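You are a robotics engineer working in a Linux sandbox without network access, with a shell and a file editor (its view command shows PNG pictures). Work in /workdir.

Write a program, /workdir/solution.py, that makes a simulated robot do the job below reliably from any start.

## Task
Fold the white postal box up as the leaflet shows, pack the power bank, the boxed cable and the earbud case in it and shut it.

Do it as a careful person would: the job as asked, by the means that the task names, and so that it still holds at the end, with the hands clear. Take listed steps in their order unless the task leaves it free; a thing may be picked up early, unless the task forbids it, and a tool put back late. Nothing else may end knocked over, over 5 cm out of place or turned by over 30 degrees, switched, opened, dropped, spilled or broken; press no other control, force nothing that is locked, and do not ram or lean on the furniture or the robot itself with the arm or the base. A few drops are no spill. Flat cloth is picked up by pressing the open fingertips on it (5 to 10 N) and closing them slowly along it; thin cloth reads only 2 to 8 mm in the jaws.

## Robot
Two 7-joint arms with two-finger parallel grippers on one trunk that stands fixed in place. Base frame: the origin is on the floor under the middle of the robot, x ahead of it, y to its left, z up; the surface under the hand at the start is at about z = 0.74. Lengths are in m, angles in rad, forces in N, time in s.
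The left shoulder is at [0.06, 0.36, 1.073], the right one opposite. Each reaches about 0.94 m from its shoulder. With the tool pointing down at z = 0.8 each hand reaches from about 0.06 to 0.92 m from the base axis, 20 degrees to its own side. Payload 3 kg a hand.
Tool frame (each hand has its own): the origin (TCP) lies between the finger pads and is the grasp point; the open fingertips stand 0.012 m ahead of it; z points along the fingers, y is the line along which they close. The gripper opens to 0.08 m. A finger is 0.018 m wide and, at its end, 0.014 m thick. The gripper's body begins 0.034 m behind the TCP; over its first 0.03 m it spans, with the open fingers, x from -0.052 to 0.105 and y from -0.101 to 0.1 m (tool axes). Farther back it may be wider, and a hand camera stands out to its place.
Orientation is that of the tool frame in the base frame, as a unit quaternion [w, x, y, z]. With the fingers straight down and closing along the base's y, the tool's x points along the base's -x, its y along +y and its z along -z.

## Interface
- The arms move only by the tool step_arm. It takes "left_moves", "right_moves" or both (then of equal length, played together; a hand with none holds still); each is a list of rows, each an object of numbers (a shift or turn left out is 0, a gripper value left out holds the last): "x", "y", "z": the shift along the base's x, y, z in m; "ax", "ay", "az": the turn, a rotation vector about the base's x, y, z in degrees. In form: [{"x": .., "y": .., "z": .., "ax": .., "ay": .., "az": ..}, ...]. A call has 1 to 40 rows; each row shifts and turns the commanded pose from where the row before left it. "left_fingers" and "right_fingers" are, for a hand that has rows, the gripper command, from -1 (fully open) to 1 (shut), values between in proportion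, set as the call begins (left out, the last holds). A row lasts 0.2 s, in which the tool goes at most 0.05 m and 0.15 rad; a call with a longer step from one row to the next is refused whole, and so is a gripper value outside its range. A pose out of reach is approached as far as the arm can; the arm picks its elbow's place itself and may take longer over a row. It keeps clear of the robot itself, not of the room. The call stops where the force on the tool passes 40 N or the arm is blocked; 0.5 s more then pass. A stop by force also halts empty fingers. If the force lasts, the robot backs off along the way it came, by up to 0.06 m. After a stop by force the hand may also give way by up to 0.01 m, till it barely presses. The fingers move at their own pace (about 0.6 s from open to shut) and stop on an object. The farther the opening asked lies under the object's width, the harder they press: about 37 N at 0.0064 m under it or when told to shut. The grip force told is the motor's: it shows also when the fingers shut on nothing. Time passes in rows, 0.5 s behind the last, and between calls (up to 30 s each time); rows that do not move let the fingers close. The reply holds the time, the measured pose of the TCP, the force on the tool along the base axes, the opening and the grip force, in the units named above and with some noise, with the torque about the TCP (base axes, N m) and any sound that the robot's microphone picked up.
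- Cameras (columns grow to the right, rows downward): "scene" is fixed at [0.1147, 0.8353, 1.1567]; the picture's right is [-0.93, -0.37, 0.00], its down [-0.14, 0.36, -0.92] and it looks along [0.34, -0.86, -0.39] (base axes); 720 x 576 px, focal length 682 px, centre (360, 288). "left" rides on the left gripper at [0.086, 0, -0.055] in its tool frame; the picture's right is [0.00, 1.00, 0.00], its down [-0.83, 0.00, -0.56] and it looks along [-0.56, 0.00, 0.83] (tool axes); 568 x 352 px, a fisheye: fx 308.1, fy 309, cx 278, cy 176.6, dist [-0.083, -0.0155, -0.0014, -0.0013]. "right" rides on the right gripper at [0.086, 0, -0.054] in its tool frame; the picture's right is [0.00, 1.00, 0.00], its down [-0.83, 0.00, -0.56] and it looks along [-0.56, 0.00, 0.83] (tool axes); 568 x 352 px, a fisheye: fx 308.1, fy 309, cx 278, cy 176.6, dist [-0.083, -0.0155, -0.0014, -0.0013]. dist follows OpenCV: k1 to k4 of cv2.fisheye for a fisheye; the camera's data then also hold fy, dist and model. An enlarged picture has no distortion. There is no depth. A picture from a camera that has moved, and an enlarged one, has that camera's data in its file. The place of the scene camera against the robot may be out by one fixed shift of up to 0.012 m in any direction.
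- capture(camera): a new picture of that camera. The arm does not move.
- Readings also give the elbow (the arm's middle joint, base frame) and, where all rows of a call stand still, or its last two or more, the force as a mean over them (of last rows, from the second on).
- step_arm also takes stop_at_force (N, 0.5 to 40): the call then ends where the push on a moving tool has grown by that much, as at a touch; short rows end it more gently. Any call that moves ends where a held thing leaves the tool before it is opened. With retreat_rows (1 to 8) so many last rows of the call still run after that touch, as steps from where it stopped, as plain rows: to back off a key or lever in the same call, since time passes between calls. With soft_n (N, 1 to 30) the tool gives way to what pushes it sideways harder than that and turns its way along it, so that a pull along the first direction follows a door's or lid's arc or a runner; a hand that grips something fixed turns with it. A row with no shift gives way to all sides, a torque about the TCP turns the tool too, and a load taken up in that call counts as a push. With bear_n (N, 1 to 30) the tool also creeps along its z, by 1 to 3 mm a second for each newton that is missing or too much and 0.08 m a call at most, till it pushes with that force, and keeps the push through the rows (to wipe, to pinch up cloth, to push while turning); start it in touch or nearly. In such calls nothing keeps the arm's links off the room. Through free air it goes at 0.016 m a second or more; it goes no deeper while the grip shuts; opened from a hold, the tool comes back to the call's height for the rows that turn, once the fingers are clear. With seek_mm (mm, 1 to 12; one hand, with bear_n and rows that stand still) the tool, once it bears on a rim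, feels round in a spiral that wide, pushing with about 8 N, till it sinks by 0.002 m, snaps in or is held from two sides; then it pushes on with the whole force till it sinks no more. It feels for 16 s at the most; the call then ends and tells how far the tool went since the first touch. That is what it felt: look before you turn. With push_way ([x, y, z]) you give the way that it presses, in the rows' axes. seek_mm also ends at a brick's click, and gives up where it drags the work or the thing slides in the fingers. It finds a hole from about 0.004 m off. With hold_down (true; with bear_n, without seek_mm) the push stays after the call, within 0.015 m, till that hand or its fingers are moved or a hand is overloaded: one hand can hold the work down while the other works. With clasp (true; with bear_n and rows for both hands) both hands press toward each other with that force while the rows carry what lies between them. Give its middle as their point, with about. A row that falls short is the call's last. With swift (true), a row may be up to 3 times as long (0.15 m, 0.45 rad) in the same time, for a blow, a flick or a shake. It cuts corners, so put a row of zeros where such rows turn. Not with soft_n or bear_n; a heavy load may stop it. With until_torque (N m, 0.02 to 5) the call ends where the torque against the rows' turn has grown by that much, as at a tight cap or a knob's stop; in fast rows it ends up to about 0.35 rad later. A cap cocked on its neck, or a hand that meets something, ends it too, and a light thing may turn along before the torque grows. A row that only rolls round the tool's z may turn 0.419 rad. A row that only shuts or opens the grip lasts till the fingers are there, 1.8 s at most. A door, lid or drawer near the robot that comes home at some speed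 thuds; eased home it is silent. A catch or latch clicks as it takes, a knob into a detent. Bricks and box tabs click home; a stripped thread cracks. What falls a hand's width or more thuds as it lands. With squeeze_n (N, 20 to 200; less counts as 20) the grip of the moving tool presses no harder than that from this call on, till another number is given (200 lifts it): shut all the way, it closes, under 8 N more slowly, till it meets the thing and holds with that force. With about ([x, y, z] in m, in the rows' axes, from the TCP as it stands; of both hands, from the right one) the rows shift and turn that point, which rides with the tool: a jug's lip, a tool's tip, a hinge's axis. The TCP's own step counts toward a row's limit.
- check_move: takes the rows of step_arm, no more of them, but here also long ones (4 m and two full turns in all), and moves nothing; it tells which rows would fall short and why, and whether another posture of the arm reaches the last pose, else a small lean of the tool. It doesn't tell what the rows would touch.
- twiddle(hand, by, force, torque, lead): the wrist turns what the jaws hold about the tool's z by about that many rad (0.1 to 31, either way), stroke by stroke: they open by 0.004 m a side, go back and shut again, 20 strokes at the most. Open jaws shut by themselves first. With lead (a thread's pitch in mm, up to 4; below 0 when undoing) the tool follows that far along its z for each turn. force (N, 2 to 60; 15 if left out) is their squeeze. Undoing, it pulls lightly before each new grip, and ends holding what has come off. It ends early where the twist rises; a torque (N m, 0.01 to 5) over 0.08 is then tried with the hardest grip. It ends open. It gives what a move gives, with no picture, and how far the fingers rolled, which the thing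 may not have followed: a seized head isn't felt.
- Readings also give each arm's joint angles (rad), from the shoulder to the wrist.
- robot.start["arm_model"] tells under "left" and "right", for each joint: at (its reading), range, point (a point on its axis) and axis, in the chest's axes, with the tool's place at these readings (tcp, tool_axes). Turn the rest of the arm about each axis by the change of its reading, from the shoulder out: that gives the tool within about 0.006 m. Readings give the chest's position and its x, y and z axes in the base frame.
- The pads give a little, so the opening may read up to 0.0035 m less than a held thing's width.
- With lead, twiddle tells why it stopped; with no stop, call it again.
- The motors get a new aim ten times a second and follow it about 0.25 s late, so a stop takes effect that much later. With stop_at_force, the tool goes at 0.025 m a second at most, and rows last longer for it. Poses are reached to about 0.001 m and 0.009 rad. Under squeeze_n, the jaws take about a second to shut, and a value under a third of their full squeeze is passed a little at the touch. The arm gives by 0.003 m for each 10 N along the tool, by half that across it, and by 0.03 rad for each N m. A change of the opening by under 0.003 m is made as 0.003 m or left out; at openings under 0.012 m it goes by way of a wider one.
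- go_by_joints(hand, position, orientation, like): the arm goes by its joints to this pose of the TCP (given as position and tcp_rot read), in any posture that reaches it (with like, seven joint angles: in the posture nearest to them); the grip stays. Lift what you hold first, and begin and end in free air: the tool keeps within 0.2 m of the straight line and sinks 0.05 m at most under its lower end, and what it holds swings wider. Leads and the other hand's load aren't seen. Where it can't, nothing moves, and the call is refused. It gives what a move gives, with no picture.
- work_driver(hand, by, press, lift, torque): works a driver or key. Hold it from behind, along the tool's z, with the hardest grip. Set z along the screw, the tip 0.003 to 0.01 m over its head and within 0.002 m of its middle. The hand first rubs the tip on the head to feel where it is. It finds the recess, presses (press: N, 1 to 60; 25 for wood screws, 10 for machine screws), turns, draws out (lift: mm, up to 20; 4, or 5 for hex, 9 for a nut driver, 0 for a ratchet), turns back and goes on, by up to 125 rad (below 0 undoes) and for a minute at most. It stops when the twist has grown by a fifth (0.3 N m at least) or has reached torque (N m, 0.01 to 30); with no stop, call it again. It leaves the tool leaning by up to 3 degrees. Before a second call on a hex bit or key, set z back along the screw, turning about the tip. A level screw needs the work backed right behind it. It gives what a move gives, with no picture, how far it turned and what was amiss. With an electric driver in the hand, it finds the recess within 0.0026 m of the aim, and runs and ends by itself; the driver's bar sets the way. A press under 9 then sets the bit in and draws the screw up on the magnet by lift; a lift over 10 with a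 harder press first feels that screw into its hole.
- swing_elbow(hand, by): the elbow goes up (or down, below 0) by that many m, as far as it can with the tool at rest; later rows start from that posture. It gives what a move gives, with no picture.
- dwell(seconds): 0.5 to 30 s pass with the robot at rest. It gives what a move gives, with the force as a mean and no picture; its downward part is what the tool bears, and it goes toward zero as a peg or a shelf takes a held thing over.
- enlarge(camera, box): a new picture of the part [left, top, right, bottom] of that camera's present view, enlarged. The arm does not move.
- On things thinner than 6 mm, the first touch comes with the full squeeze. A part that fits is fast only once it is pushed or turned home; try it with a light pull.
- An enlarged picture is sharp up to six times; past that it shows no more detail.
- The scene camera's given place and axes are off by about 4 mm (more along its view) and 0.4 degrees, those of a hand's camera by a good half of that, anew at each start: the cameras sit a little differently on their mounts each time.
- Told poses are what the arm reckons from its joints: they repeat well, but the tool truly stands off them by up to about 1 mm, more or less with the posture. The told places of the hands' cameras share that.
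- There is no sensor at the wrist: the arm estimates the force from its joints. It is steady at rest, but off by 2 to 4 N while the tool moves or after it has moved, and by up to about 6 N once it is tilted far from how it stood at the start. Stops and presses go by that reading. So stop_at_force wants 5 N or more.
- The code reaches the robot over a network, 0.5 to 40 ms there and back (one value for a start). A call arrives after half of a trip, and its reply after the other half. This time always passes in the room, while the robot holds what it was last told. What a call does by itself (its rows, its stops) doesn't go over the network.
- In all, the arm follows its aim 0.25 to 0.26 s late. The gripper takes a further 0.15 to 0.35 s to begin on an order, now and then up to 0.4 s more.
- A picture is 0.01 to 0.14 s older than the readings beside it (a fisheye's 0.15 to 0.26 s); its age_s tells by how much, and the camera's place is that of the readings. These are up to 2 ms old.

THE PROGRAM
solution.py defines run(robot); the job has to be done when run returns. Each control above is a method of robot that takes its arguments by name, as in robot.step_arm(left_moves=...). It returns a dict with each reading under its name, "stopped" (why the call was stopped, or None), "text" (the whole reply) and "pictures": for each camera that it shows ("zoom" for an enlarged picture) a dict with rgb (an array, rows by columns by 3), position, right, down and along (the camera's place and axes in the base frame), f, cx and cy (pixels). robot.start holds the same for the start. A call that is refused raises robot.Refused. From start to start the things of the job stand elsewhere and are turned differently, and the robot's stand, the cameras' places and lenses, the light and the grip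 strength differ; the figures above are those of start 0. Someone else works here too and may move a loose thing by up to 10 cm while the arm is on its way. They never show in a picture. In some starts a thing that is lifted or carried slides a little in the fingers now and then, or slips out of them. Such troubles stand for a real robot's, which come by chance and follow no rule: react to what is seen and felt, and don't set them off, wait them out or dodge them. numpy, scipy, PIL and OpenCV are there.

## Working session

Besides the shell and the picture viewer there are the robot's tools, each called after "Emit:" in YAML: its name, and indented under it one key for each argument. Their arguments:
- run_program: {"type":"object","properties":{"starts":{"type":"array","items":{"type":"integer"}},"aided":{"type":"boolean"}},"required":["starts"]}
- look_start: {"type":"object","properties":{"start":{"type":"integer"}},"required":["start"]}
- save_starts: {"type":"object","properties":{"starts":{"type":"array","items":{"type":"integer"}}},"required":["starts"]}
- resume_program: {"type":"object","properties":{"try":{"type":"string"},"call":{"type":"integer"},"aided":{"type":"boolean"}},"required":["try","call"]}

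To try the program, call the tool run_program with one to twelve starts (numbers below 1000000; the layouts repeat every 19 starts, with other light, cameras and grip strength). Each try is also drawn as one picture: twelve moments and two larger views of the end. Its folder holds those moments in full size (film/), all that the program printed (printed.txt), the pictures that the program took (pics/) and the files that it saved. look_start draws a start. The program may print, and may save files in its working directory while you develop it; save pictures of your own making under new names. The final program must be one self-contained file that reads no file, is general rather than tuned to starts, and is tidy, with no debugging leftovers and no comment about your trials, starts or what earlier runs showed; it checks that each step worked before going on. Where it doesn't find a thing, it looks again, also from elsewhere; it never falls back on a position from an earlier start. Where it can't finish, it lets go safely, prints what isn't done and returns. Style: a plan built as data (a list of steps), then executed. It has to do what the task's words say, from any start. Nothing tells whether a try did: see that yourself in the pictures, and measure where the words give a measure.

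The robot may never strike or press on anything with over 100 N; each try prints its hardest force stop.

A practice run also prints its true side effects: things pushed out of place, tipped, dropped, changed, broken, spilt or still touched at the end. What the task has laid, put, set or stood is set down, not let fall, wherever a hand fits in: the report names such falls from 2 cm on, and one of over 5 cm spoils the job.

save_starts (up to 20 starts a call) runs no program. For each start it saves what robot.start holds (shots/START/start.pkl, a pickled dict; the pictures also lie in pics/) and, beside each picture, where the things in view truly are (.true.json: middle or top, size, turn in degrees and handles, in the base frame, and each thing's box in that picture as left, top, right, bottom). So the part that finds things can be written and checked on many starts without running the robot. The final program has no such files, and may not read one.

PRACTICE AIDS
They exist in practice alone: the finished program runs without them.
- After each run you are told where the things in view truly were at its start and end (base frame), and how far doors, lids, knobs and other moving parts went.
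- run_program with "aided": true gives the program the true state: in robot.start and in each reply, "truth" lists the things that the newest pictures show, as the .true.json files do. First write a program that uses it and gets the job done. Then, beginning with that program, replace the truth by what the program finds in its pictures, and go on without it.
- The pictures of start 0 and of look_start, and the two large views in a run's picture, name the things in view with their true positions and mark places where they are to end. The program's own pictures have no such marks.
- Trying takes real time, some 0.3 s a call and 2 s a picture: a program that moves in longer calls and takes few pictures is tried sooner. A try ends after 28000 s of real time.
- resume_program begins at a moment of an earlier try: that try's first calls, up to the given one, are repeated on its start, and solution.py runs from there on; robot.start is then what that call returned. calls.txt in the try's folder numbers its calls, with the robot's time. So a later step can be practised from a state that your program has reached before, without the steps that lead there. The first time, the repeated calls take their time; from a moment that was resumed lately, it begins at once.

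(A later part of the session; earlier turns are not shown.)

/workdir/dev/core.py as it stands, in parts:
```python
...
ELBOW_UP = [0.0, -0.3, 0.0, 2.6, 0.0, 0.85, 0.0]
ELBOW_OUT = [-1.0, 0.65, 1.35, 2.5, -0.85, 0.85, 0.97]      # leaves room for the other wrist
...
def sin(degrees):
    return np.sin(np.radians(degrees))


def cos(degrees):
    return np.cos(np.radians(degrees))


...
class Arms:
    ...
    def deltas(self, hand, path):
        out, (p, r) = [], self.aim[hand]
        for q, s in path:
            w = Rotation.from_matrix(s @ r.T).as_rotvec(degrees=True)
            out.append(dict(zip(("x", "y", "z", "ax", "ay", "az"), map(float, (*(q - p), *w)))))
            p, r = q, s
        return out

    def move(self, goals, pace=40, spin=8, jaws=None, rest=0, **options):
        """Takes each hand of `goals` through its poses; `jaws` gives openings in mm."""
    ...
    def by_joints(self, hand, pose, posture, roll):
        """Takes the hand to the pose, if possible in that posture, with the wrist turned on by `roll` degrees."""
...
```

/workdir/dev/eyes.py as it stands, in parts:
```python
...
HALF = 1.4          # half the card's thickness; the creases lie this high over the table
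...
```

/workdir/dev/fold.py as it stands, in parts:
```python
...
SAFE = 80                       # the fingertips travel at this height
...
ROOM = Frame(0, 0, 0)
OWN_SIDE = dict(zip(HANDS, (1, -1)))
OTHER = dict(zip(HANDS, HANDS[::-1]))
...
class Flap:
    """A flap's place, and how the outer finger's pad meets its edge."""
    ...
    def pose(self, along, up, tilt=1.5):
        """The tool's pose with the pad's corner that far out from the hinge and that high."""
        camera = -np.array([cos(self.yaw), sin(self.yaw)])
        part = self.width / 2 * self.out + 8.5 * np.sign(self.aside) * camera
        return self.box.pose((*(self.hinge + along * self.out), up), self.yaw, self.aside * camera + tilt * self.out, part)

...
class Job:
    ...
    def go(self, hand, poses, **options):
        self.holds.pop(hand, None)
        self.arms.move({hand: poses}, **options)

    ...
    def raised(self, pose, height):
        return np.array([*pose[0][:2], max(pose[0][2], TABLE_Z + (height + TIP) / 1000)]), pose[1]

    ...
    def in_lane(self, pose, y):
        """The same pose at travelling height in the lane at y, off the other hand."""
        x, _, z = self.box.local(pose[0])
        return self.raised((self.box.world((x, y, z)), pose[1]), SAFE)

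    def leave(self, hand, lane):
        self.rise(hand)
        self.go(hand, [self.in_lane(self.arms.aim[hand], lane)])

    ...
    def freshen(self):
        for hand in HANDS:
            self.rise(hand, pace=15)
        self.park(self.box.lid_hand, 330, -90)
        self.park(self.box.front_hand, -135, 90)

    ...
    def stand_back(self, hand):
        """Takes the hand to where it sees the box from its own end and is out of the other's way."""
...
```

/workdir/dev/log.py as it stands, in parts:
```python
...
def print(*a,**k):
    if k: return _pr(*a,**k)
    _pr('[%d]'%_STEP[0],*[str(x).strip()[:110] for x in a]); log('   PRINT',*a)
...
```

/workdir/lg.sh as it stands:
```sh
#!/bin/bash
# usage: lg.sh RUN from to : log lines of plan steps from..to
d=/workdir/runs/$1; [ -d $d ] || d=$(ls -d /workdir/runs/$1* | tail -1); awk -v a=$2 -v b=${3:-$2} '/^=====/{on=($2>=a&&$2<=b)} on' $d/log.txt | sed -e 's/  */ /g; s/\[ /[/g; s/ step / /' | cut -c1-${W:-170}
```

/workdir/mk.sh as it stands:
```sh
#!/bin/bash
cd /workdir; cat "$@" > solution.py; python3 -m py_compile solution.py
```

```bash
cd /workdir && ./lg.sh 102_start6 9 | head -30; ./lg.sh 102_start6 26 | head -48
```

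```text
===== 9 lift the front call 319
320 t448 *L [-2.2 105.4 80. ] F[-1 -1 0] o80 j6 0.7 1.0
321 t449 *L [0.4 45.9 79.8] F[1 0 -2] o80 j6 0.7 1.0
322 t450 *L [-0.6 45.5 13.7] F[0 -1 1] o80 j6 0.7 0.9
323 t452 *L [0.4 45.6 3.6] F[-3 3 18] o80 j6 0.7 0.9
324 t453 *L [0.4 45.6 3.6] F[0 0 24] o80 j6 0.7 0.9
325 t454 *L [0.4 45.6 3.6] F[-2 1 26] o80 j6 0.7 0.9
326 t455 *L [0.4 45.6 3.5] F[0 2 28] o80 j6 0.7 0.9
 LOOK (327, 'left') [2.2 -0.1 -0.1] fbear=-38/-25 | x 0.4806 y 0.0565 yaw -178.99
 AGREE [146.7 45219. 26. ]
329 t458 *W [26.5 -149.4 85.3] F[-1 -2 0] o60 L [0.3 45.3 3.5] F[0 1 28] o80 j6 0.1 0.9
330 t460 *W [26.4 -148.7 12.6] F[-1 -2 0] o60 L [0.3 45.3 3.5] F[0 2 28] o80 j6 0.3 0.9
331 t461 *W [26.8 -148.4 5.8] F[-2 -2 6] o60 L [0.3 45.3 3.5] F[0 2 28] o80 j6 0.3 0.9
332 t462 *W [26.8 -148.4 6. ] F[-1 -2 2] o60 L [0.3 45.3 3.5] F[0 1 28] o80 j6 0.3 0.9
333 t463 *W [26.4 -143. 6.4] F[-1 -4 2] o60 L [0.3 45.3 3.5] F[0 1 28] o80 j6 0.4 0.9
334 t464 *W [26.4 -143.1 6.1] F[-2 -3 4] o60 L [0.3 45.3 3.5] F[0 1 28] o80 j6 0.4 0.9
335 t464 *W [26.3 -143. 5.9] F[-2 -5 7] o60 L [0.3 45.3 3.5] F[0 1 28] o80 j6 0.4 0.9
336 t465 *W [26.3 -143. 5.9] F[-2 -5 7] o60 L [0.3 45.3 3.5] F[0 1 28] o80 j6 0.4 0.9
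337 t466 *W [26.4 -143. 5.7] F[-3 -3 10] o60 L [0.3 45.3 3.5] F[0 1 28] o80 j6 0.4 0.9
338 t467 *W [26.4 -142.5 5.7] F[-3 -9 11] o59 L [0.3 45.3 3.5] F[0 1 28] o80 j6 0.5 0.9
339 t468 *W [26.4 -141.6 6.2] F[-4 -13 10] o60 L [0.3 45.3 3.5] F[0 2 28] o80 j6 0.5 0.9
340 t469 *W [26.7 -141. 6.2] F[-1 -17 10] o60 L [0.3 45.4 3.5] F[0 2 28] o80 j6 0.6 0.9
341 t470 *W [26.8 -140.5 6.3] F[-3 -19 10] o61 L [0.3 45.6 3.5] F[0 3 28] o80 j6 0.6 0.9
342 t471 *W [26.9 -138.8 7. ] F[-2 0 2] o60 stopped in row 3 (right hand): the force on the tool passed its limit at 40 N (the readings are from after the stop); the comm
 PRINT the arm stopped: stopped in row 3 (right hand): the force on the tool passed its limit at 40 N (the readings are from after the stop); the commanded pose is now th
343 t472 *W [26.8 -138.8 7. ] F[-1 0 0] o80 j6 0.6 0.9
344 t473 *W [26.6 -138.5 80.2] F[0 0 0] o80 j6 0.5 0.9
345 t474 *W [27.3 -179. 80.6] F[0 0 0] o80 j6 0.6 0.9
346 t475 *L [0.1 45.9 3.9] F[-1 -1 2] o80 j6 0.6 0.9
347 t477 *L [-0. 46.2 80.1] F[-1 0 1] o80 j6 0.6 1.0
===== 26 shut the lid call 625
626 t942 *L [3.9 323.7 169.8] F[0 0 0] o80 j6 0.6 0.6
627 t945 go_b *L [4.4 323.9 169.8] F[1 -1 0] o80 j6 0.6 1.1
628 t946 *W [-2.4 -140.9 170.2] F[0 -3 -2] o80 j6 0.6 1.1
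629 t951 go_b *W [-2.8 -140.9 169.7] F[-1 -1 -1] o80 j6 0.8 1.1
 LOOK (630, 'left') [-0.5 -0.2 -0.2] | x 0.4744 y 0.0551 yaw -180.69
 AGREE [476.1 27129. 927. ]
632 t953 *W [0.4 -78. 56.1] F[-1 -3 0] o80 j6 0.2 1.1
633 t955 *W [0.9 -76.9 47.3] F[-3 -4 22] o80 j6 0.2 1.1
634 t957 W [0.9 -77.2 47.2] F[-4 -5 19] o80 *L [-0.5 219.5 190.1] F[-4 1 -1] o80 j6 0.2 1.3
 LOOK (635, 'right') [-0.1 -0.3 -0.1] | x 0.4751 y 0.0550 yaw -180.63
 AGREE [318.8 48684. 731. ]
637 t958 W [0.3 -77. 47.1] F[-4 -4 20] o80 *L [3. 328.4 170.6] F[1 0 1] o80 j6 0.2 1.3
638 t961 go_b W [0.3 -77. 47.1] F[-4 -5 21] o80 *L [3.2 325.1 169.9] F[2 1 1] o80 j6 0.2 1.2
639 t963 W [0.3 -77. 47. ] F[-3 -5 21] o80 *L [0.2 253.9 12.8] F[0 -1 3] o80 j6 0.2 0.9
640 t965 W [0.3 -76.9 47. ] F[-3 -4 20] o80 *L [0.3 226. 3.6] F[-3 8 2] o80 j6 0.2 0.9
641 t974 W [0.7 -78.8 47.1] F[-3 -6 20] o80 *L [-0.3 88.5 185. ] F[-1 0 2] o80 j6 0.2 0.7
642 t982 W [0.8 -78.6 47.1] F[-2 -6 20] o80 *L [-0.6 52.3 76. ] F[0 -5 0] o80 j6 0.2 0.3
643 t984 W [0.8 -78.6 47.1] F[-2 -6 20] o80 *L [-0. 52.3 68.1] F[-1 -4 1] o80 j6 0.2 0.3
644 t986 *W [0.7 -125.3 56.4] F[0 -1 0] o80 j6 0.3 0.3
645 t988 *L [-0.5 43.2 52.5] F[-1 -1 0] o80 j6 0.3 0.6
646 t989 *W [1.5 -116.4 63.9] F[-1 -2 0] o80 j6 0.3 0.6
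647 t993 *W [1.9 -68.4 53.4] F[0 -2 -1] o80 j6 0.3 0.6
648 t995 *W [1.4 -73.7 53.7] F[1 -2 0] o80 *L [-0.7 40.5 44.3] F[-1 1 -1] o80 j6 0.3 0.7
649 t997 *W [1.5 -138.1 87.5] F[0 -2 0] o80 j6 0.4 0.7
650 t999 *L [0.2 39. 35.8] F[2 1 0] o80 j6 0.4 0.9
651 t1009 dwel j6 0.4 0.9
652 t1014 *L [-0.7 39. 228.7] F[0 -1 0] o80 j6 0.4 1.1
653 t1016 *W [0.8 -134.4 170.5] F[0 0 0] o80 j6 0.8 1.1
 LOOK (654, 'left') [-1.7 0.5 -0.5] bwall=2/-0 lid=25/31 lflap=86/65 | x 0.4739 y 0.0559 yaw -180.78
 AGREE [378. 29062. 869.]
 PRINT the lid doesn't stay shut
656 t1020 *L [0.7 39.8 228.3] F[1 -2 -1] o80 j6 0.8 1.1
657 t1021 *L [1.6 79.1 228. ] F[-2 -3 0] o80 j6 0.8 1.1
658 t1022 *W [1.9 -133.8 170.6] F[-1 -3 -1] o80 j6 0.8 1.1
659 t1023 *W [1.9 -173. 170.7] F[0 -1 -1] o80 j6 0.8 1.1
660 t1025 *L [5.5 324. 169.8] F[1 -1 0] o80 j6 0.8 1.1
661 t1028 go_b *L [5.4 325.9 169.7] F[0 1 1] o80 j6 0.8 1.1
662 t1028 *W [-0.5 -138.5 170.4] F[0 -3 0] o80 j6 0.8 1.1
663 t1029 go_b *W [-0.3 -139.2 169.2] F[0 -3 -1] o80 j6 0.8 1.1
664 t1030 *W [-0.3 -139.2 351.3] F[-2 -2 -2] o80 *L [5.8 326.3 350.1] F[-2 -1 0] o80 j6 1.3 1.5
665 t1034 *W [-8. -194.5 390.2] F[1 -3 -2] o80 *L [1. 305.4 390.1] F[1 0 -1] o80 j6 1.3 1.4
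668 t1035 *W [-67.4 -193.4 391.1] F[1 -2 -1] o80 *L [-59.1 306.7 390. ] F[0 2 2] o80 j6 1.7 1.7
 ITEM earbud case [1.1 -0.7] 0 doubt 3.2
 ITEM earbud case [0.9 4.2] 0 doubt 1.0
 ITEM earbud case [1.7 -3. ] -2 doubt 1.3
 ITEM earbud case [1.4 2.7] 0 doubt 1.0
 ITEM power bank [0.4 0.1] -1 doubt 1.2
```

```bash
cd /workdir && cat > /tmp/t.py <<'E'

def run(robot):
    job=Job(robot); a=job.arms
    job.target={'x':.37,'y':-.06,'yaw':0}; job.state.update(job.target)
    for hand, side in OWN_SIDE.items():
        a.move({hand:[job.raised(a.aim[hand],350), ROOM.pose((450,200*side,350),0)]})
        a.by_joints(hand, ROOM.pose((450, 200 * side, 230), -90 * side), ELBOW_OUT, -90)
    def st(h):
        e=a.last[h+'_elbow']; q=a.last[h+'_joint angles']; return '(%d,%d,%d j6 %.1f)'%(100*e[0],100*abs(e[1]),100*e[2],q[5])
    def tryout(h,moves):
        o=[]
        for m in moves:
            try: m(); o.append(st(h))
            except Failed as t: o.append(st(h)+' FAIL '+str(t)[30:50]); break
        print('  ',*o)
        job.go(h,[job.raised((a.aim[h][0]*[0,1,1]+[.46,0,0],a.aim[h][1]),170)])
    for x,y in ((.43,0),(.43,-.06),(.43,-.14),(.46,-.04),(.5,-.06),(.36,-.22)):
        job.target.update(x=x,y=y); job.state.update(x=x,y=y); b=job.box; print(x,y)
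        f=Flap(b,(-97,228),(-1,0),-90,22); h='left'
        for like in (ELBOW_OUT,ELBOW_UP):
            job.freshen()
            a.by_joints(h,a.aim[h],like,-90)
            tryout(h,[lambda:job.stand_back(h),lambda:job.go(h,[job.in_lane(f.pose(45,SAFE),290)]),lambda:job.go(h,[f.pose(45,SAFE),f.pose(45,22),f.pose(0,45),f.pose(-28,22)]),lambda:job.leave(h,290),lambda:job.stand_back(h),lambda:job.go(h,[job.in_lane(f.pose(45,SAFE),290)])])
E
./mk.sh dev/core.py dev/eyes.py dev/fold.py /tmp/t.py
```

```text
(no output)
```

Emit:
run_program:
  starts: [9]
  aided: true

```text
start 9: the program ran to its end; ended at 229 s after 146 calls; force stops 0; side effects: none; picture: runs/104_start9/film.png
truly, at the start (base frame, m): white postal box middle [0.372, 0.027, 0.741], turned -6.0 degrees; power bank middle [0.45, 0.487, 0.75], turned 154.0 degrees; white postal box inside top [0.372, 0.029, 0.743], turned -6.0 degrees; boxed cable middle [0.369, -0.252, 0.75], turned 57.0 degrees; earbud case middle [0.249, -0.221, 0.75], turned -21.0 degrees; box leaflet middle [0.663, 0.137, 0.873], turned -91.0 degrees; white postal box right lid wing middle [0.507, 0.21, 0.741], turned to 0.0 degrees (shut 90.0, open 0.0); white postal box right back ear middle [0.506, 0.112, 0.741], turned to 0.0 degrees (shut 90.0, open 0.0); white postal box lid flap middle [0.404, 0.308, 0.741], turned to 0.0 degrees (shut 90.0, open 0.0); white postal box lid middle [0.394, 0.219, 0.741], turned to 0.0 degrees (shut 90.0, open 0.0); white postal box back wall middle [0.383, 0.126, 0.741], turned to -0.0 degrees (shut 90.0, open 0.0); white postal box right front ear middle [0.484, -0.088, 0.741], turned to -0.0 degrees (shut 90.0, open 0.0); white postal box right side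 middle [0.495, 0.013, 0.741], turned to 0.0 degrees (shut 90.0, open 0.0); white postal box left lid wing middle [0.28, 0.235, 0.741], turned to 0.0 degrees (shut 90.0, open 0.0); white postal box inner wall middle [0.355, -0.122, 0.741], turned to 0.0 degrees (shut 90.0, open 0.0); white postal box wall top middle [0.358, -0.097, 0.741], turned to -0.0 degrees (shut 90.0, open 0.0)
truly, at the end (base frame, m): white postal box middle [0.372, 0.027, 0.741], turned -6.0 degrees; power bank middle [0.45, 0.487, 0.75], turned 154.0 degrees; white postal box inside top [0.372, 0.029, 0.743], turned -6.0 degrees; boxed cable middle [0.369, -0.252, 0.75], turned 57.0 degrees; earbud case middle [0.249, -0.221, 0.75], turned -21.0 degrees; white postal box right back ear middle [0.506, 0.112, 0.741], turned to 0.0 degrees (shut 90.0, open 0.0); white postal box right side middle [0.495, 0.013, 0.741], turned to 0.0 degrees (shut 90.0, open 0.0); white postal box back wall middle [0.383, 0.126, 0.741], turned to -0.0 degrees (shut 90.0, open 0.0); box leaflet middle [0.663, 0.137, 0.873], turned -91.0 degrees; white postal box right lid wing middle [0.507, 0.21, 0.741], turned to 0.0 degrees (shut 90.0, open 0.0); white postal box right front ear middle [0.484, -0.088, 0.741], turned to -0.0 degrees (shut 90.0, open 0.0); white postal box lid middle [0.394, 0.219, 0.741], turned to 0.0 degrees (shut 90.0, open 0.0); white postal box front wall middle [0.361, -0.071, 0.741], turned to -0.0 degrees (shut 90.0, open 0.0); white postal box wall top middle [0.358, -0.097, 0.741], turned to -0.0 degrees (shut 90.0, open 0.0); white postal box left back ear middle [0.26, 0.139, 0.741], turned to 0.0 degrees (shut 90.0, open 0.0); white postal box left side middle [0.249, 0.041,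 0.741], turned to 0.0 degrees (shut 90.0, open 0.0)
truly, parts that move: white postal box right lid wing turns from 90 (shut) to 0 (open) degrees: 0 at the start, 0 to 0 on the way, 0 at the end; white postal box right back ear turns from 90 (shut) to 0 (open) degrees: 0 at the start, 0 to 0 on the way, 0 at the end; white postal box lid flap turns from 90 (shut) to 0 (open) degrees: 0 at the start, 0 to 0 on the way, 0 at the end; white postal box lid turns from 90 (shut) to 0 (open) degrees: 0 at the start, 0 to 0 on the way, 0 at the end; white postal box back wall turns from 90 (shut) to 0 (open) degrees: -0 at the start, -0 to -0 on the way, -0 at the end; white postal box right front ear turns from 90 (shut) to 0 (open) degrees: -0 at the start, -0 to -0 on the way, -0 at the end; white postal box right side turns from 90 (shut) to 0 (open) degrees: 0 at the start, 0 to 0 on the way, 0 at the end; white postal box left lid wing turns from 90 (shut) to 0 (open) degrees: 0 at the start, 0 to 0 on the way, 0 at the end
0.43 0
   (8,64,122 j6 1.2) (6,52,135 j6 0.4) FAIL  the arm would meet 
   (5,37,139 j6 0.6) (8,35,139 j6 0.4) (20,29,135 j6 0.4) (14,34,138 j6 0.4) (5,35,140 j6 0.6) (9,36,139 j6 0.4)
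0.43 -0.06
   (12,60,128 j6 1.1) (12,39,139 j6 0.2) (13,16,132 j6 0.7) (13,28,138 j6 0.5) (8,40,139 j6 0.6) (12,39,139 j6 0.2)
   (6,34,139 j6 0.6) (10,34,139 j6 0.3) (19,25,135 j6 0.3) (14,32,138 j6 0.4) (6,36,139 j6 0.6) (10,35,139 j6 0.3)
0.43 -0.14
   (16,50,134 j6 0.8) (19,42,136 j6 -0.1) (28,35,131 j6 -0.1) (22,43,134 j6 0.0) (12,42,138 j6 0.7) (19,42,136 j6 -0.1)
   (8,32,139 j6 0.6) (11,30,138 j6 0.3) (22,25,133 j6 0.2) (15,29,137 j6 0.3) (8,33,139 j6 0.6) (11,30,139 j6 0.3)
0.46 -0.04
   (13,58,129 j6 1.0) (14,50,135 j6 0.1) (26,44,131 j6 -0.0) (18,49,134 j6 0.2) (10,44,138 j6 0.7) (14,49,135 j6 0.1)
   (8,34,139 j6 0.6) (11,33,139 j6 0.4) (22,27,134 j6 0.3) (16,32,138 j6 0.4) (9,35,139 j6 0.6) (11,34,139 j6 0.3)
0.5 -0.06
   (16,51,134 j6 0.8) (17,55,130 j6 0.3) (28,50,125 j6 0.2) (21,56,128 j6 0.4) (16,50,134 j6 0.8) (17,55,131 j6 0.3)
   (12,34,139 j6 0.6) (14,32,138 j6 0.4) (23,27,133 j6 0.3) (18,31,137 j6 0.4) (12,34,139 j6 0.6) (14,32,138 j6 0.4)
0.36 -0.22
   (17,47,135 j6 0.8) (17,39,137 j6 0.1) FAIL w 4 (left hand): the
   (6,34,139 j6 0.6) (10,27,138 j6 0.1) (15,18,133 j6 0.2) (12,26,137 j6 0.2) (6,34,139 j6 0.6) (9,27,138 j6 0.1)
```

```bash
cd /workdir && cat > /tmp/t.py <<'E'

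def run(robot):
    job=Job(robot); a=job.arms
    job.target={'x':.37,'y':-.06,'yaw':0}; job.state.update(job.target)
    for hand, side in OWN_SIDE.items():
        a.move({hand:[job.raised(a.aim[hand],350), ROOM.pose((450,200*side,350),0)]})
        a.by_joints(hand, ROOM.pose((450, 200 * side, 230), -90 * side), ELBOW_OUT, -90)
    def st(h):
        e=a.last[h+'_elbow']; q=a.last[h+'_joint angles']; return '(%d %.1f)'%(100*abs(e[1]),q[5])
    def tryout(tag,h,hold,moves):
        job.freshen(); a.by_joints(h,a.aim[h],ELBOW_UP,-90); o=[]
        moves=[lambda:job.stand_back(h),lambda:job.go(OTHER[h],[job.raised(hold,80),hold])]+moves
        for m in moves:
            try: m(); o.append(st(h))
            except Failed as t: o.append(st(h)+' FAIL '+str(t)[17:90]); break
        print('  ',tag,*o)
        job.go(h,[job.raised((a.aim[h][0]*[0,1,1]+[.46,.05*OWN_SIDE[h],0],a.aim[h][1]),170)])
    for x,y in ((.36,-.06),(.36,0),(.36,-.12),(.40,-.06),(.43,-.06),(.5,-.06),(.65,-.06)):
        job.target.update(x=x,y=y); job.state.update(x=x,y=y); b=job.box; print(x,y)
        if x>.6:
            job.state.update(x=.52); b=job.box; continue
        f=Flap(b,(-97,228),(-1,0),-90,22); h='left'
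        tryout('wing',h,b.pose((0,178,26),90,(0,-20)),[lambda:job.go(h,[job.in_lane(f.pose(45,SAFE),290)]),lambda:job.go(h,[f.pose(45,SAFE),f.pose(45,22),f.pose(0,58),f.pose(-28,36)]),lambda:job.leave(h,290),lambda:job.stand_back(h)])
        if y<-.1: continue
        f=Flap(b,(-101.6,-32),(-1,0),90,22); h='right'
        tryout('side',h,b.pose((0,28,26),-90,(0,20)),[lambda:job.go(h,[job.in_lane(f.pose(53,SAFE),-120)]),lambda:job.go(h,[f.pose(53,SAFE),f.pose(53,25),f.pose(0,66),f.pose(-35,38)]),lambda:job.leave(h,-120),lambda:job.stand_back(h)])
        for end in (-1,1):
            side=-1
            def behind(a, gap=0, z=30):
                off = 8.7 * abs(cos(a)) + 13 * abs(sin(a)) + HALF + gap
                inward, outward = 36 * sin(a) - off * cos(a), 36 * cos(a) + off * sin(a)
                lean = side * 6 * cos(a), end * 17 * max(sin(a), 0)
                return b.pose((side * (101.6 - inward), end * (73.1 + outward), z), 0, lean)
            tryout('ear%d'%end,h,b.pose((0,105,22),-90,(0,4)) if end<0 else b.pose((0,250,22),-90,(0,20)),[lambda:job.go(h,[job.in_lane(behind(-40, 4, 150), -150)]),lambda:job.go(h,[behind(-40, 4, SAFE),behind(-40,4)]),lambda:job.go(h,[behind(0),behind(60),behind(150),behind(65)]),lambda:job.stand_back(h)])
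E
./mk.sh dev/core.py dev/eyes.py dev/fold.py /tmp/t.py
```

```text
(no output)
```

Emit:
run_program:
  starts: [9]

```text
start 9: the program crashed; ended at 195 s after 91 calls; force stops 0; side effects: none; picture: runs/105_start9/film.png
truly, at the start (base frame, m): white postal box middle [0.372, 0.027, 0.741], turned -6.0 degrees; power bank middle [0.45, 0.487, 0.75], turned 154.0 degrees; white postal box inside top [0.372, 0.029, 0.743], turned -6.0 degrees; boxed cable middle [0.369, -0.252, 0.75], turned 57.0 degrees; earbud case middle [0.249, -0.221, 0.75], turned -21.0 degrees; box leaflet middle [0.663, 0.137, 0.873], turned -91.0 degrees; white postal box right lid wing middle [0.507, 0.21, 0.741], turned to 0.0 degrees (shut 90.0, open 0.0); white postal box right back ear middle [0.506, 0.112, 0.741], turned to 0.0 degrees (shut 90.0, open 0.0); white postal box lid flap middle [0.404, 0.308, 0.741], turned to 0.0 degrees (shut 90.0, open 0.0); white postal box lid middle [0.394, 0.219, 0.741], turned to 0.0 degrees (shut 90.0, open 0.0); white postal box back wall middle [0.383, 0.126, 0.741], turned to -0.0 degrees (shut 90.0, open 0.0); white postal box right front ear middle [0.484, -0.088, 0.741], turned to -0.0 degrees (shut 90.0, open 0.0); white postal box right side middle [0.495, 0.013, 0.741], turned to 0.0 degrees (shut 90.0, open 0.0); white postal box left lid wing middle [0.28, 0.235, 0.741], turned to 0.0 degrees (shut 90.0, open 0.0); white postal box inner wall middle [0.355, -0.122, 0.741], turned to 0.0 degrees (shut 90.0, open 0.0); white postal box wall top middle [0.358, -0.097, 0.741], turned to -0.0 degrees (shut 90.0, open 0.0)
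truly, at the end (base frame, m): white postal box middle [0.372, 0.027, 0.741], turned -6.0 degrees; power bank middle [0.45, 0.487, 0.75], turned 154.0 degrees; white postal box inside top [0.372, 0.029, 0.743], turned -6.0 degrees; boxed cable middle [0.369, -0.252, 0.75], turned 57.0 degrees; earbud case middle [0.249, -0.221, 0.75], turned -21.0 degrees; white postal box lid middle [0.394, 0.219, 0.741], turned to 0.0 degrees (shut 90.0, open 0.0); white postal box lid flap middle [0.404, 0.308, 0.741], turned to 0.0 degrees (shut 90.0, open 0.0); white postal box left lid wing middle [0.28, 0.235, 0.741], turned to 0.0 degrees (shut 90.0, open 0.0); white postal box left side middle [0.249, 0.041, 0.741], turned to 0.0 degrees (shut 90.0, open 0.0); white postal box back wall middle [0.383, 0.126, 0.741], turned to -0.0 degrees (shut 90.0, open 0.0); white postal box left front ear middle [0.237, -0.06, 0.741], turned to -0.0 degrees (shut 90.0, open 0.0); white postal box left back ear middle [0.26, 0.139, 0.741], turned to 0.0 degrees (shut 90.0, open 0.0); white postal box right lid wing middle [0.507, 0.21, 0.741], turned to 0.0 degrees (shut 90.0, open 0.0); white postal box front wall middle [0.361, -0.071, 0.741], turned to -0.0 degrees (shut 90.0, open 0.0); white postal box right back ear middle [0.506, 0.112, 0.741], turned to 0.0 degrees (shut 90.0, open 0.0); white postal box wall top middle [0.358, -0.097, 0.741], turned to -0.0 degrees (shut 90.0, open 0.0)
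truly, parts that move: white postal box right lid wing turns from 90 (shut) to 0 (open) degrees: 0 at the start, 0 to 0 on the way, 0 at the end; white postal box right back ear turns from 90 (shut) to 0 (open) degrees: 0 at the start, 0 to 0 on the way, 0 at the end; white postal box lid flap turns from 90 (shut) to 0 (open) degrees: 0 at the start, 0 to 0 on the way, 0 at the end; white postal box lid turns from 90 (shut) to 0 (open) degrees: 0 at the start, 0 to 0 on the way, 0 at the end; white postal box back wall turns from 90 (shut) to 0 (open) degrees: -0 at the start, -0 to -0 on the way, -0 at the end; white postal box right front ear turns from 90 (shut) to 0 (open) degrees: -0 at the start, -0 to -0 on the way, -0 at the end; white postal box right side turns from 90 (shut) to 0 (open) degrees: 0 at the start, 0 to 0 on the way, 0 at the end; white postal box left lid wing turns from 90 (shut) to 0 (open) degrees: 0 at the start, 0 to 0 on the way, 0 at the end
0.36 -0.06
   wing (35 0.6) (35 0.6) (14 1.1) FAIL row 2 (row 2: joint 4 at its end (1 is at the shoulder); short by 0.006 m
   side (33 0.6) (33 0.6) (22 0.9) FAIL row 3 (row 3: joint 4 at its end (1 is at the shoulder); short by 0.018 m
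   ear-1 (33 0.6) (33 0.6) (17 1.7) FAIL row 8 (row 8: joint 2, 4 at its end (1 is at the shoulder); short by 0.00
   ear1 (33 0.6) (33 0.6) (17 1.7) FAIL row 8 (row 8: joint 2, 4 at its end (1 is at the shoulder); short by 0.00
0.36 0
   wing (38 0.6) (38 0.6) (7 1.4) FAIL row 2 (row 2: joint 4 at its end (1 is at the shoulder); short by 0.018 m
   side (32 0.6) (32 0.6) (30 0.2) (22 0.1) (29 0.2) (32 0.6)
   ear-1 (30 0.6) (30 0.6) (27 1.7) (22 1.2) (13 0.9) (18 1.0)
   ear1 (32 0.6) (32 0.6) (27 1.7) (19 1.5) FAIL row 6 (row 6: the arm would meet the robot's body; short by 0.024 m and 0
Traceback (most recent call last):
  File "solution.py", line 1249, in run
    tryout('ear%d'%end,h,b.pose((0,105,22),-90,(0,4)) if end<0 else b.pose((0,250,22),-90,(0,20)),[lambda:job.go(h,[job.in_lane(behind(-40, 4, 150), -150)]),lambda:job.go(h,[behind(-40, 4, SAFE),behind(-40,4)]),lambda:job.go(h,[behind(0),behind(60),behind(150),behind(65)]),lambda:job.stand_back(h)])
    ~~~~~~^^^^^^^^^^^^^^^^^^^^^^^^^^^^^^^^^^^^^^^^^^^^^^^^^^^^^^^^^^^^^^^^^^^^^^^^^^^^^^^^^^^^^^^^^^^^^^^^^^^^^^^^^^^^^^^^^^^^^^^^^^^^^^^^^^^^^^^^^^^^^^^^^^^^^^^^^^^^^^^^^^^^^^^^^^^^^^^^^^^^^^^^^^^^^^^^^^^^^^^^^^^^^^^^^^^^^^^^^^^^^^^^^^^^^^^^^^^^^^^^^^^^^^^^^^^^^^^^^^^^^^^^^^^^^^^^^^^^^^^^^^^^^^^^^^
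  File "solution.py", line 1232, in tryout
    job.go(h,[job.raised((a.aim[h][0]*[0,1,1]+[.46,.05*OWN_SIDE[h],0],a.aim[h][1]),170)])
    ~~~~~~^^^^^^^^^^^^^^^^^^^^^^^^^^^^^^^^^^^^^^^^^^^^^^^^^^^^^^^^^^^^^^^^^^^^^^^^^^^^^^^
  File "solution.py", line 498, in go
    self.arms.move({hand: poses}, **options)
    ~~~~~~~~~~~~~~^^^^^^^^^^^^^^^^^^^^^^^^^^
  File "solution.py", line 105, in move
    raise (Slipped if "left the tool" in trouble else Failed)("the arm stopped: %s" % trouble)
<run_path>.Failed: the arm stopped: row 1 (row 1: the arm would meet the robot's body; short by 0.037 m and 0.0 rad)
```

```bash
cd /workdir && cat > /tmp/t.py <<'E'

def run(robot):
    job=Job(robot); a=job.arms
    hand='right'; sh=np.array([60,-360.])
    HALFOUT=[-0.45,-0.1,0.55,2.6,-0.3,0.85,0.3]
    for nm,like in (('up',ELBOW_UP),('half',HALFOUT),('out',ELBOW_OUT)):
      for yaw in (-21,60,159):
        a.by_joints(hand,ROOM.pose((400,-330,170),yaw),like,-yaw); o=[]
        for ang in (50,36,0,-25,-50):
          u=np.array([cos(ang),sin(ang)]); s=''
          for r in (260,235,215):
            P=sh+r*u; Q=sh+305*u
            poses=[ROOM.pose((*Q,150),yaw),ROOM.pose((*Q,34),yaw),ROOM.pose((*P,34),yaw),ROOM.pose((*P,6),yaw),ROOM.pose((*P,34),yaw),ROOM.pose((*Q,34),yaw),ROOM.pose((500,-380,36),0)]
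            try: t=robot.check_move(right_moves=a.deltas(hand,poses))['text']; s+='.' if t.startswith('every') else 'B' if 'body' in t[:140] else 'J'
            except robot.Refused: s+='R'
          o.append('%d:%s'%(ang,s))
        print(nm,yaw,np.round(a.last['right_elbow'],2),*o)
E
./mk.sh dev/core.py dev/eyes.py dev/fold.py /tmp/t.py
```

```text
(no output)
```

Emit:
run_program:
  starts: [9]
  aided: true

```text
start 9: the program ran to its end; ended at 32 s after 144 calls; force stops 0; side effects: none; picture: runs/106_start9/film.png
truly, at the start (base frame, m): white postal box middle [0.372, 0.027, 0.741], turned -6.0 degrees; power bank middle [0.45, 0.487, 0.75], turned 154.0 degrees; white postal box inside top [0.372, 0.029, 0.743], turned -6.0 degrees; boxed cable middle [0.369, -0.252, 0.75], turned 57.0 degrees; earbud case middle [0.249, -0.221, 0.75], turned -21.0 degrees; box leaflet middle [0.663, 0.137, 0.873], turned -91.0 degrees; white postal box right lid wing middle [0.507, 0.21, 0.741], turned to 0.0 degrees (shut 90.0, open 0.0); white postal box right back ear middle [0.506, 0.112, 0.741], turned to 0.0 degrees (shut 90.0, open 0.0); white postal box lid flap middle [0.404, 0.308, 0.741], turned to 0.0 degrees (shut 90.0, open 0.0); white postal box lid middle [0.394, 0.219, 0.741], turned to 0.0 degrees (shut 90.0, open 0.0); white postal box back wall middle [0.383, 0.126, 0.741], turned to -0.0 degrees (shut 90.0, open 0.0); white postal box right front ear middle [0.484, -0.088, 0.741], turned to -0.0 degrees (shut 90.0, open 0.0); white postal box right side middle [0.495, 0.013, 0.741], turned to 0.0 degrees (shut 90.0, open 0.0); white postal box left lid wing middle [0.28, 0.235, 0.741], turned to 0.0 degrees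 (shut 90.0, open 0.0); white postal box inner wall middle [0.355, -0.122, 0.741], turned to 0.0 degrees (shut 90.0, open 0.0); white postal box wall top middle [0.358, -0.097, 0.741], turned to -0.0 degrees (shut 90.0, open 0.0)
truly, at the end (base frame, m): white postal box middle [0.372, 0.027, 0.741], turned -6.0 degrees; power bank middle [0.45, 0.487, 0.75], turned 154.0 degrees; white postal box inside top [0.372, 0.029, 0.743], turned -6.0 degrees; boxed cable middle [0.369, -0.252, 0.75], turned 57.0 degrees; earbud case middle [0.249, -0.221, 0.75], turned -21.0 degrees; box leaflet middle [0.663, 0.137, 0.873], turned -91.0 degrees; white postal box inner wall middle [0.355, -0.122, 0.741], turned to 0.0 degrees (shut 90.0, open 0.0); white postal box right lid wing middle [0.507, 0.21, 0.741], turned to 0.0 degrees (shut 90.0, open 0.0); white postal box wall top middle [0.358, -0.097, 0.741], turned to -0.0 degrees (shut 90.0, open 0.0); white postal box right front ear middle [0.484, -0.088, 0.741], turned to -0.0 degrees (shut 90.0, open 0.0); white postal box front wall middle [0.361, -0.071, 0.741], turned to -0.0 degrees (shut 90.0, open 0.0); white postal box right back ear middle [0.506, 0.112, 0.741], turned to 0.0 degrees (shut 90.0, open 0.0); white postal box lid flap middle [0.404, 0.308, 0.741], turned to 0.0 degrees (shut 90.0, open 0.0); white postal box lid middle [0.394, 0.219, 0.741], turned to 0.0 degrees (shut 90.0, open 0.0); white postal box left front ear middle [0.237, -0.06, 0.741], turned to -0.0 degrees (shut 90.0, open 0.0); white postal box back wall middle [0.383, 0.126, 0.741], turned to -0.0 degrees (shut 90.0, open 0.0)
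truly, parts that move: white postal box right lid wing turns from 90 (shut) to 0 (open) degrees: 0 at the start, 0 to 0 on the way, 0 at the end; white postal box right back ear turns from 90 (shut) to 0 (open) degrees: 0 at the start, 0 to 0 on the way, 0 at the end; white postal box lid flap turns from 90 (shut) to 0 (open) degrees: 0 at the start, 0 to 0 on the way, 0 at the end; white postal box lid turns from 90 (shut) to 0 (open) degrees: 0 at the start, 0 to 0 on the way, 0 at the end; white postal box back wall turns from 90 (shut) to 0 (open) degrees: -0 at the start, -0 to -0 on the way, -0 at the end; white postal box right front ear turns from 90 (shut) to 0 (open) degrees: -0 at the start, -0 to -0 on the way, -0 at the end; white postal box right side turns from 90 (shut) to 0 (open) degrees: 0 at the start, 0 to 0 on the way, 0 at the end; white postal box left lid wing turns from 90 (shut) to 0 (open) degrees: 0 at the start, 0 to 0 on the way, 0 at the end
up -21 [ 0.02 -0.34  1.4 ] 50:... 36:... 0:... -25:... -50:...
up 60 [ 0.02 -0.33  1.4 ] 50:... 36:... 0:... -25:... -50:...
up 159 [ 0.03 -0.38  1.4 ] 50:... 36:... 0:... -25:... -50:.BB
half -21 [ 0.03 -0.34  1.4 ] 50:... 36:... 0:... -25:... -50:...
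half 60 [ 0.03 -0.35  1.4 ] 50:... 36:... 0:... -25:... -50:...
half 159 [ 0.02 -0.33  1.4 ] 50:... 36:... 0:... -25:... -50:BBB
out -21 [ 0.05 -0.61  1.29] 50:... 36:... 0:... -25:... -50:BBB
out 60 [ 0.07 -0.68  1.14] 50:... 36:... 0:... -25:... -50:BBB
out 159 [ 0.07 -0.68  1.13] 50:... 36:... 0:JJJ -25:BBB -50:BBB
```

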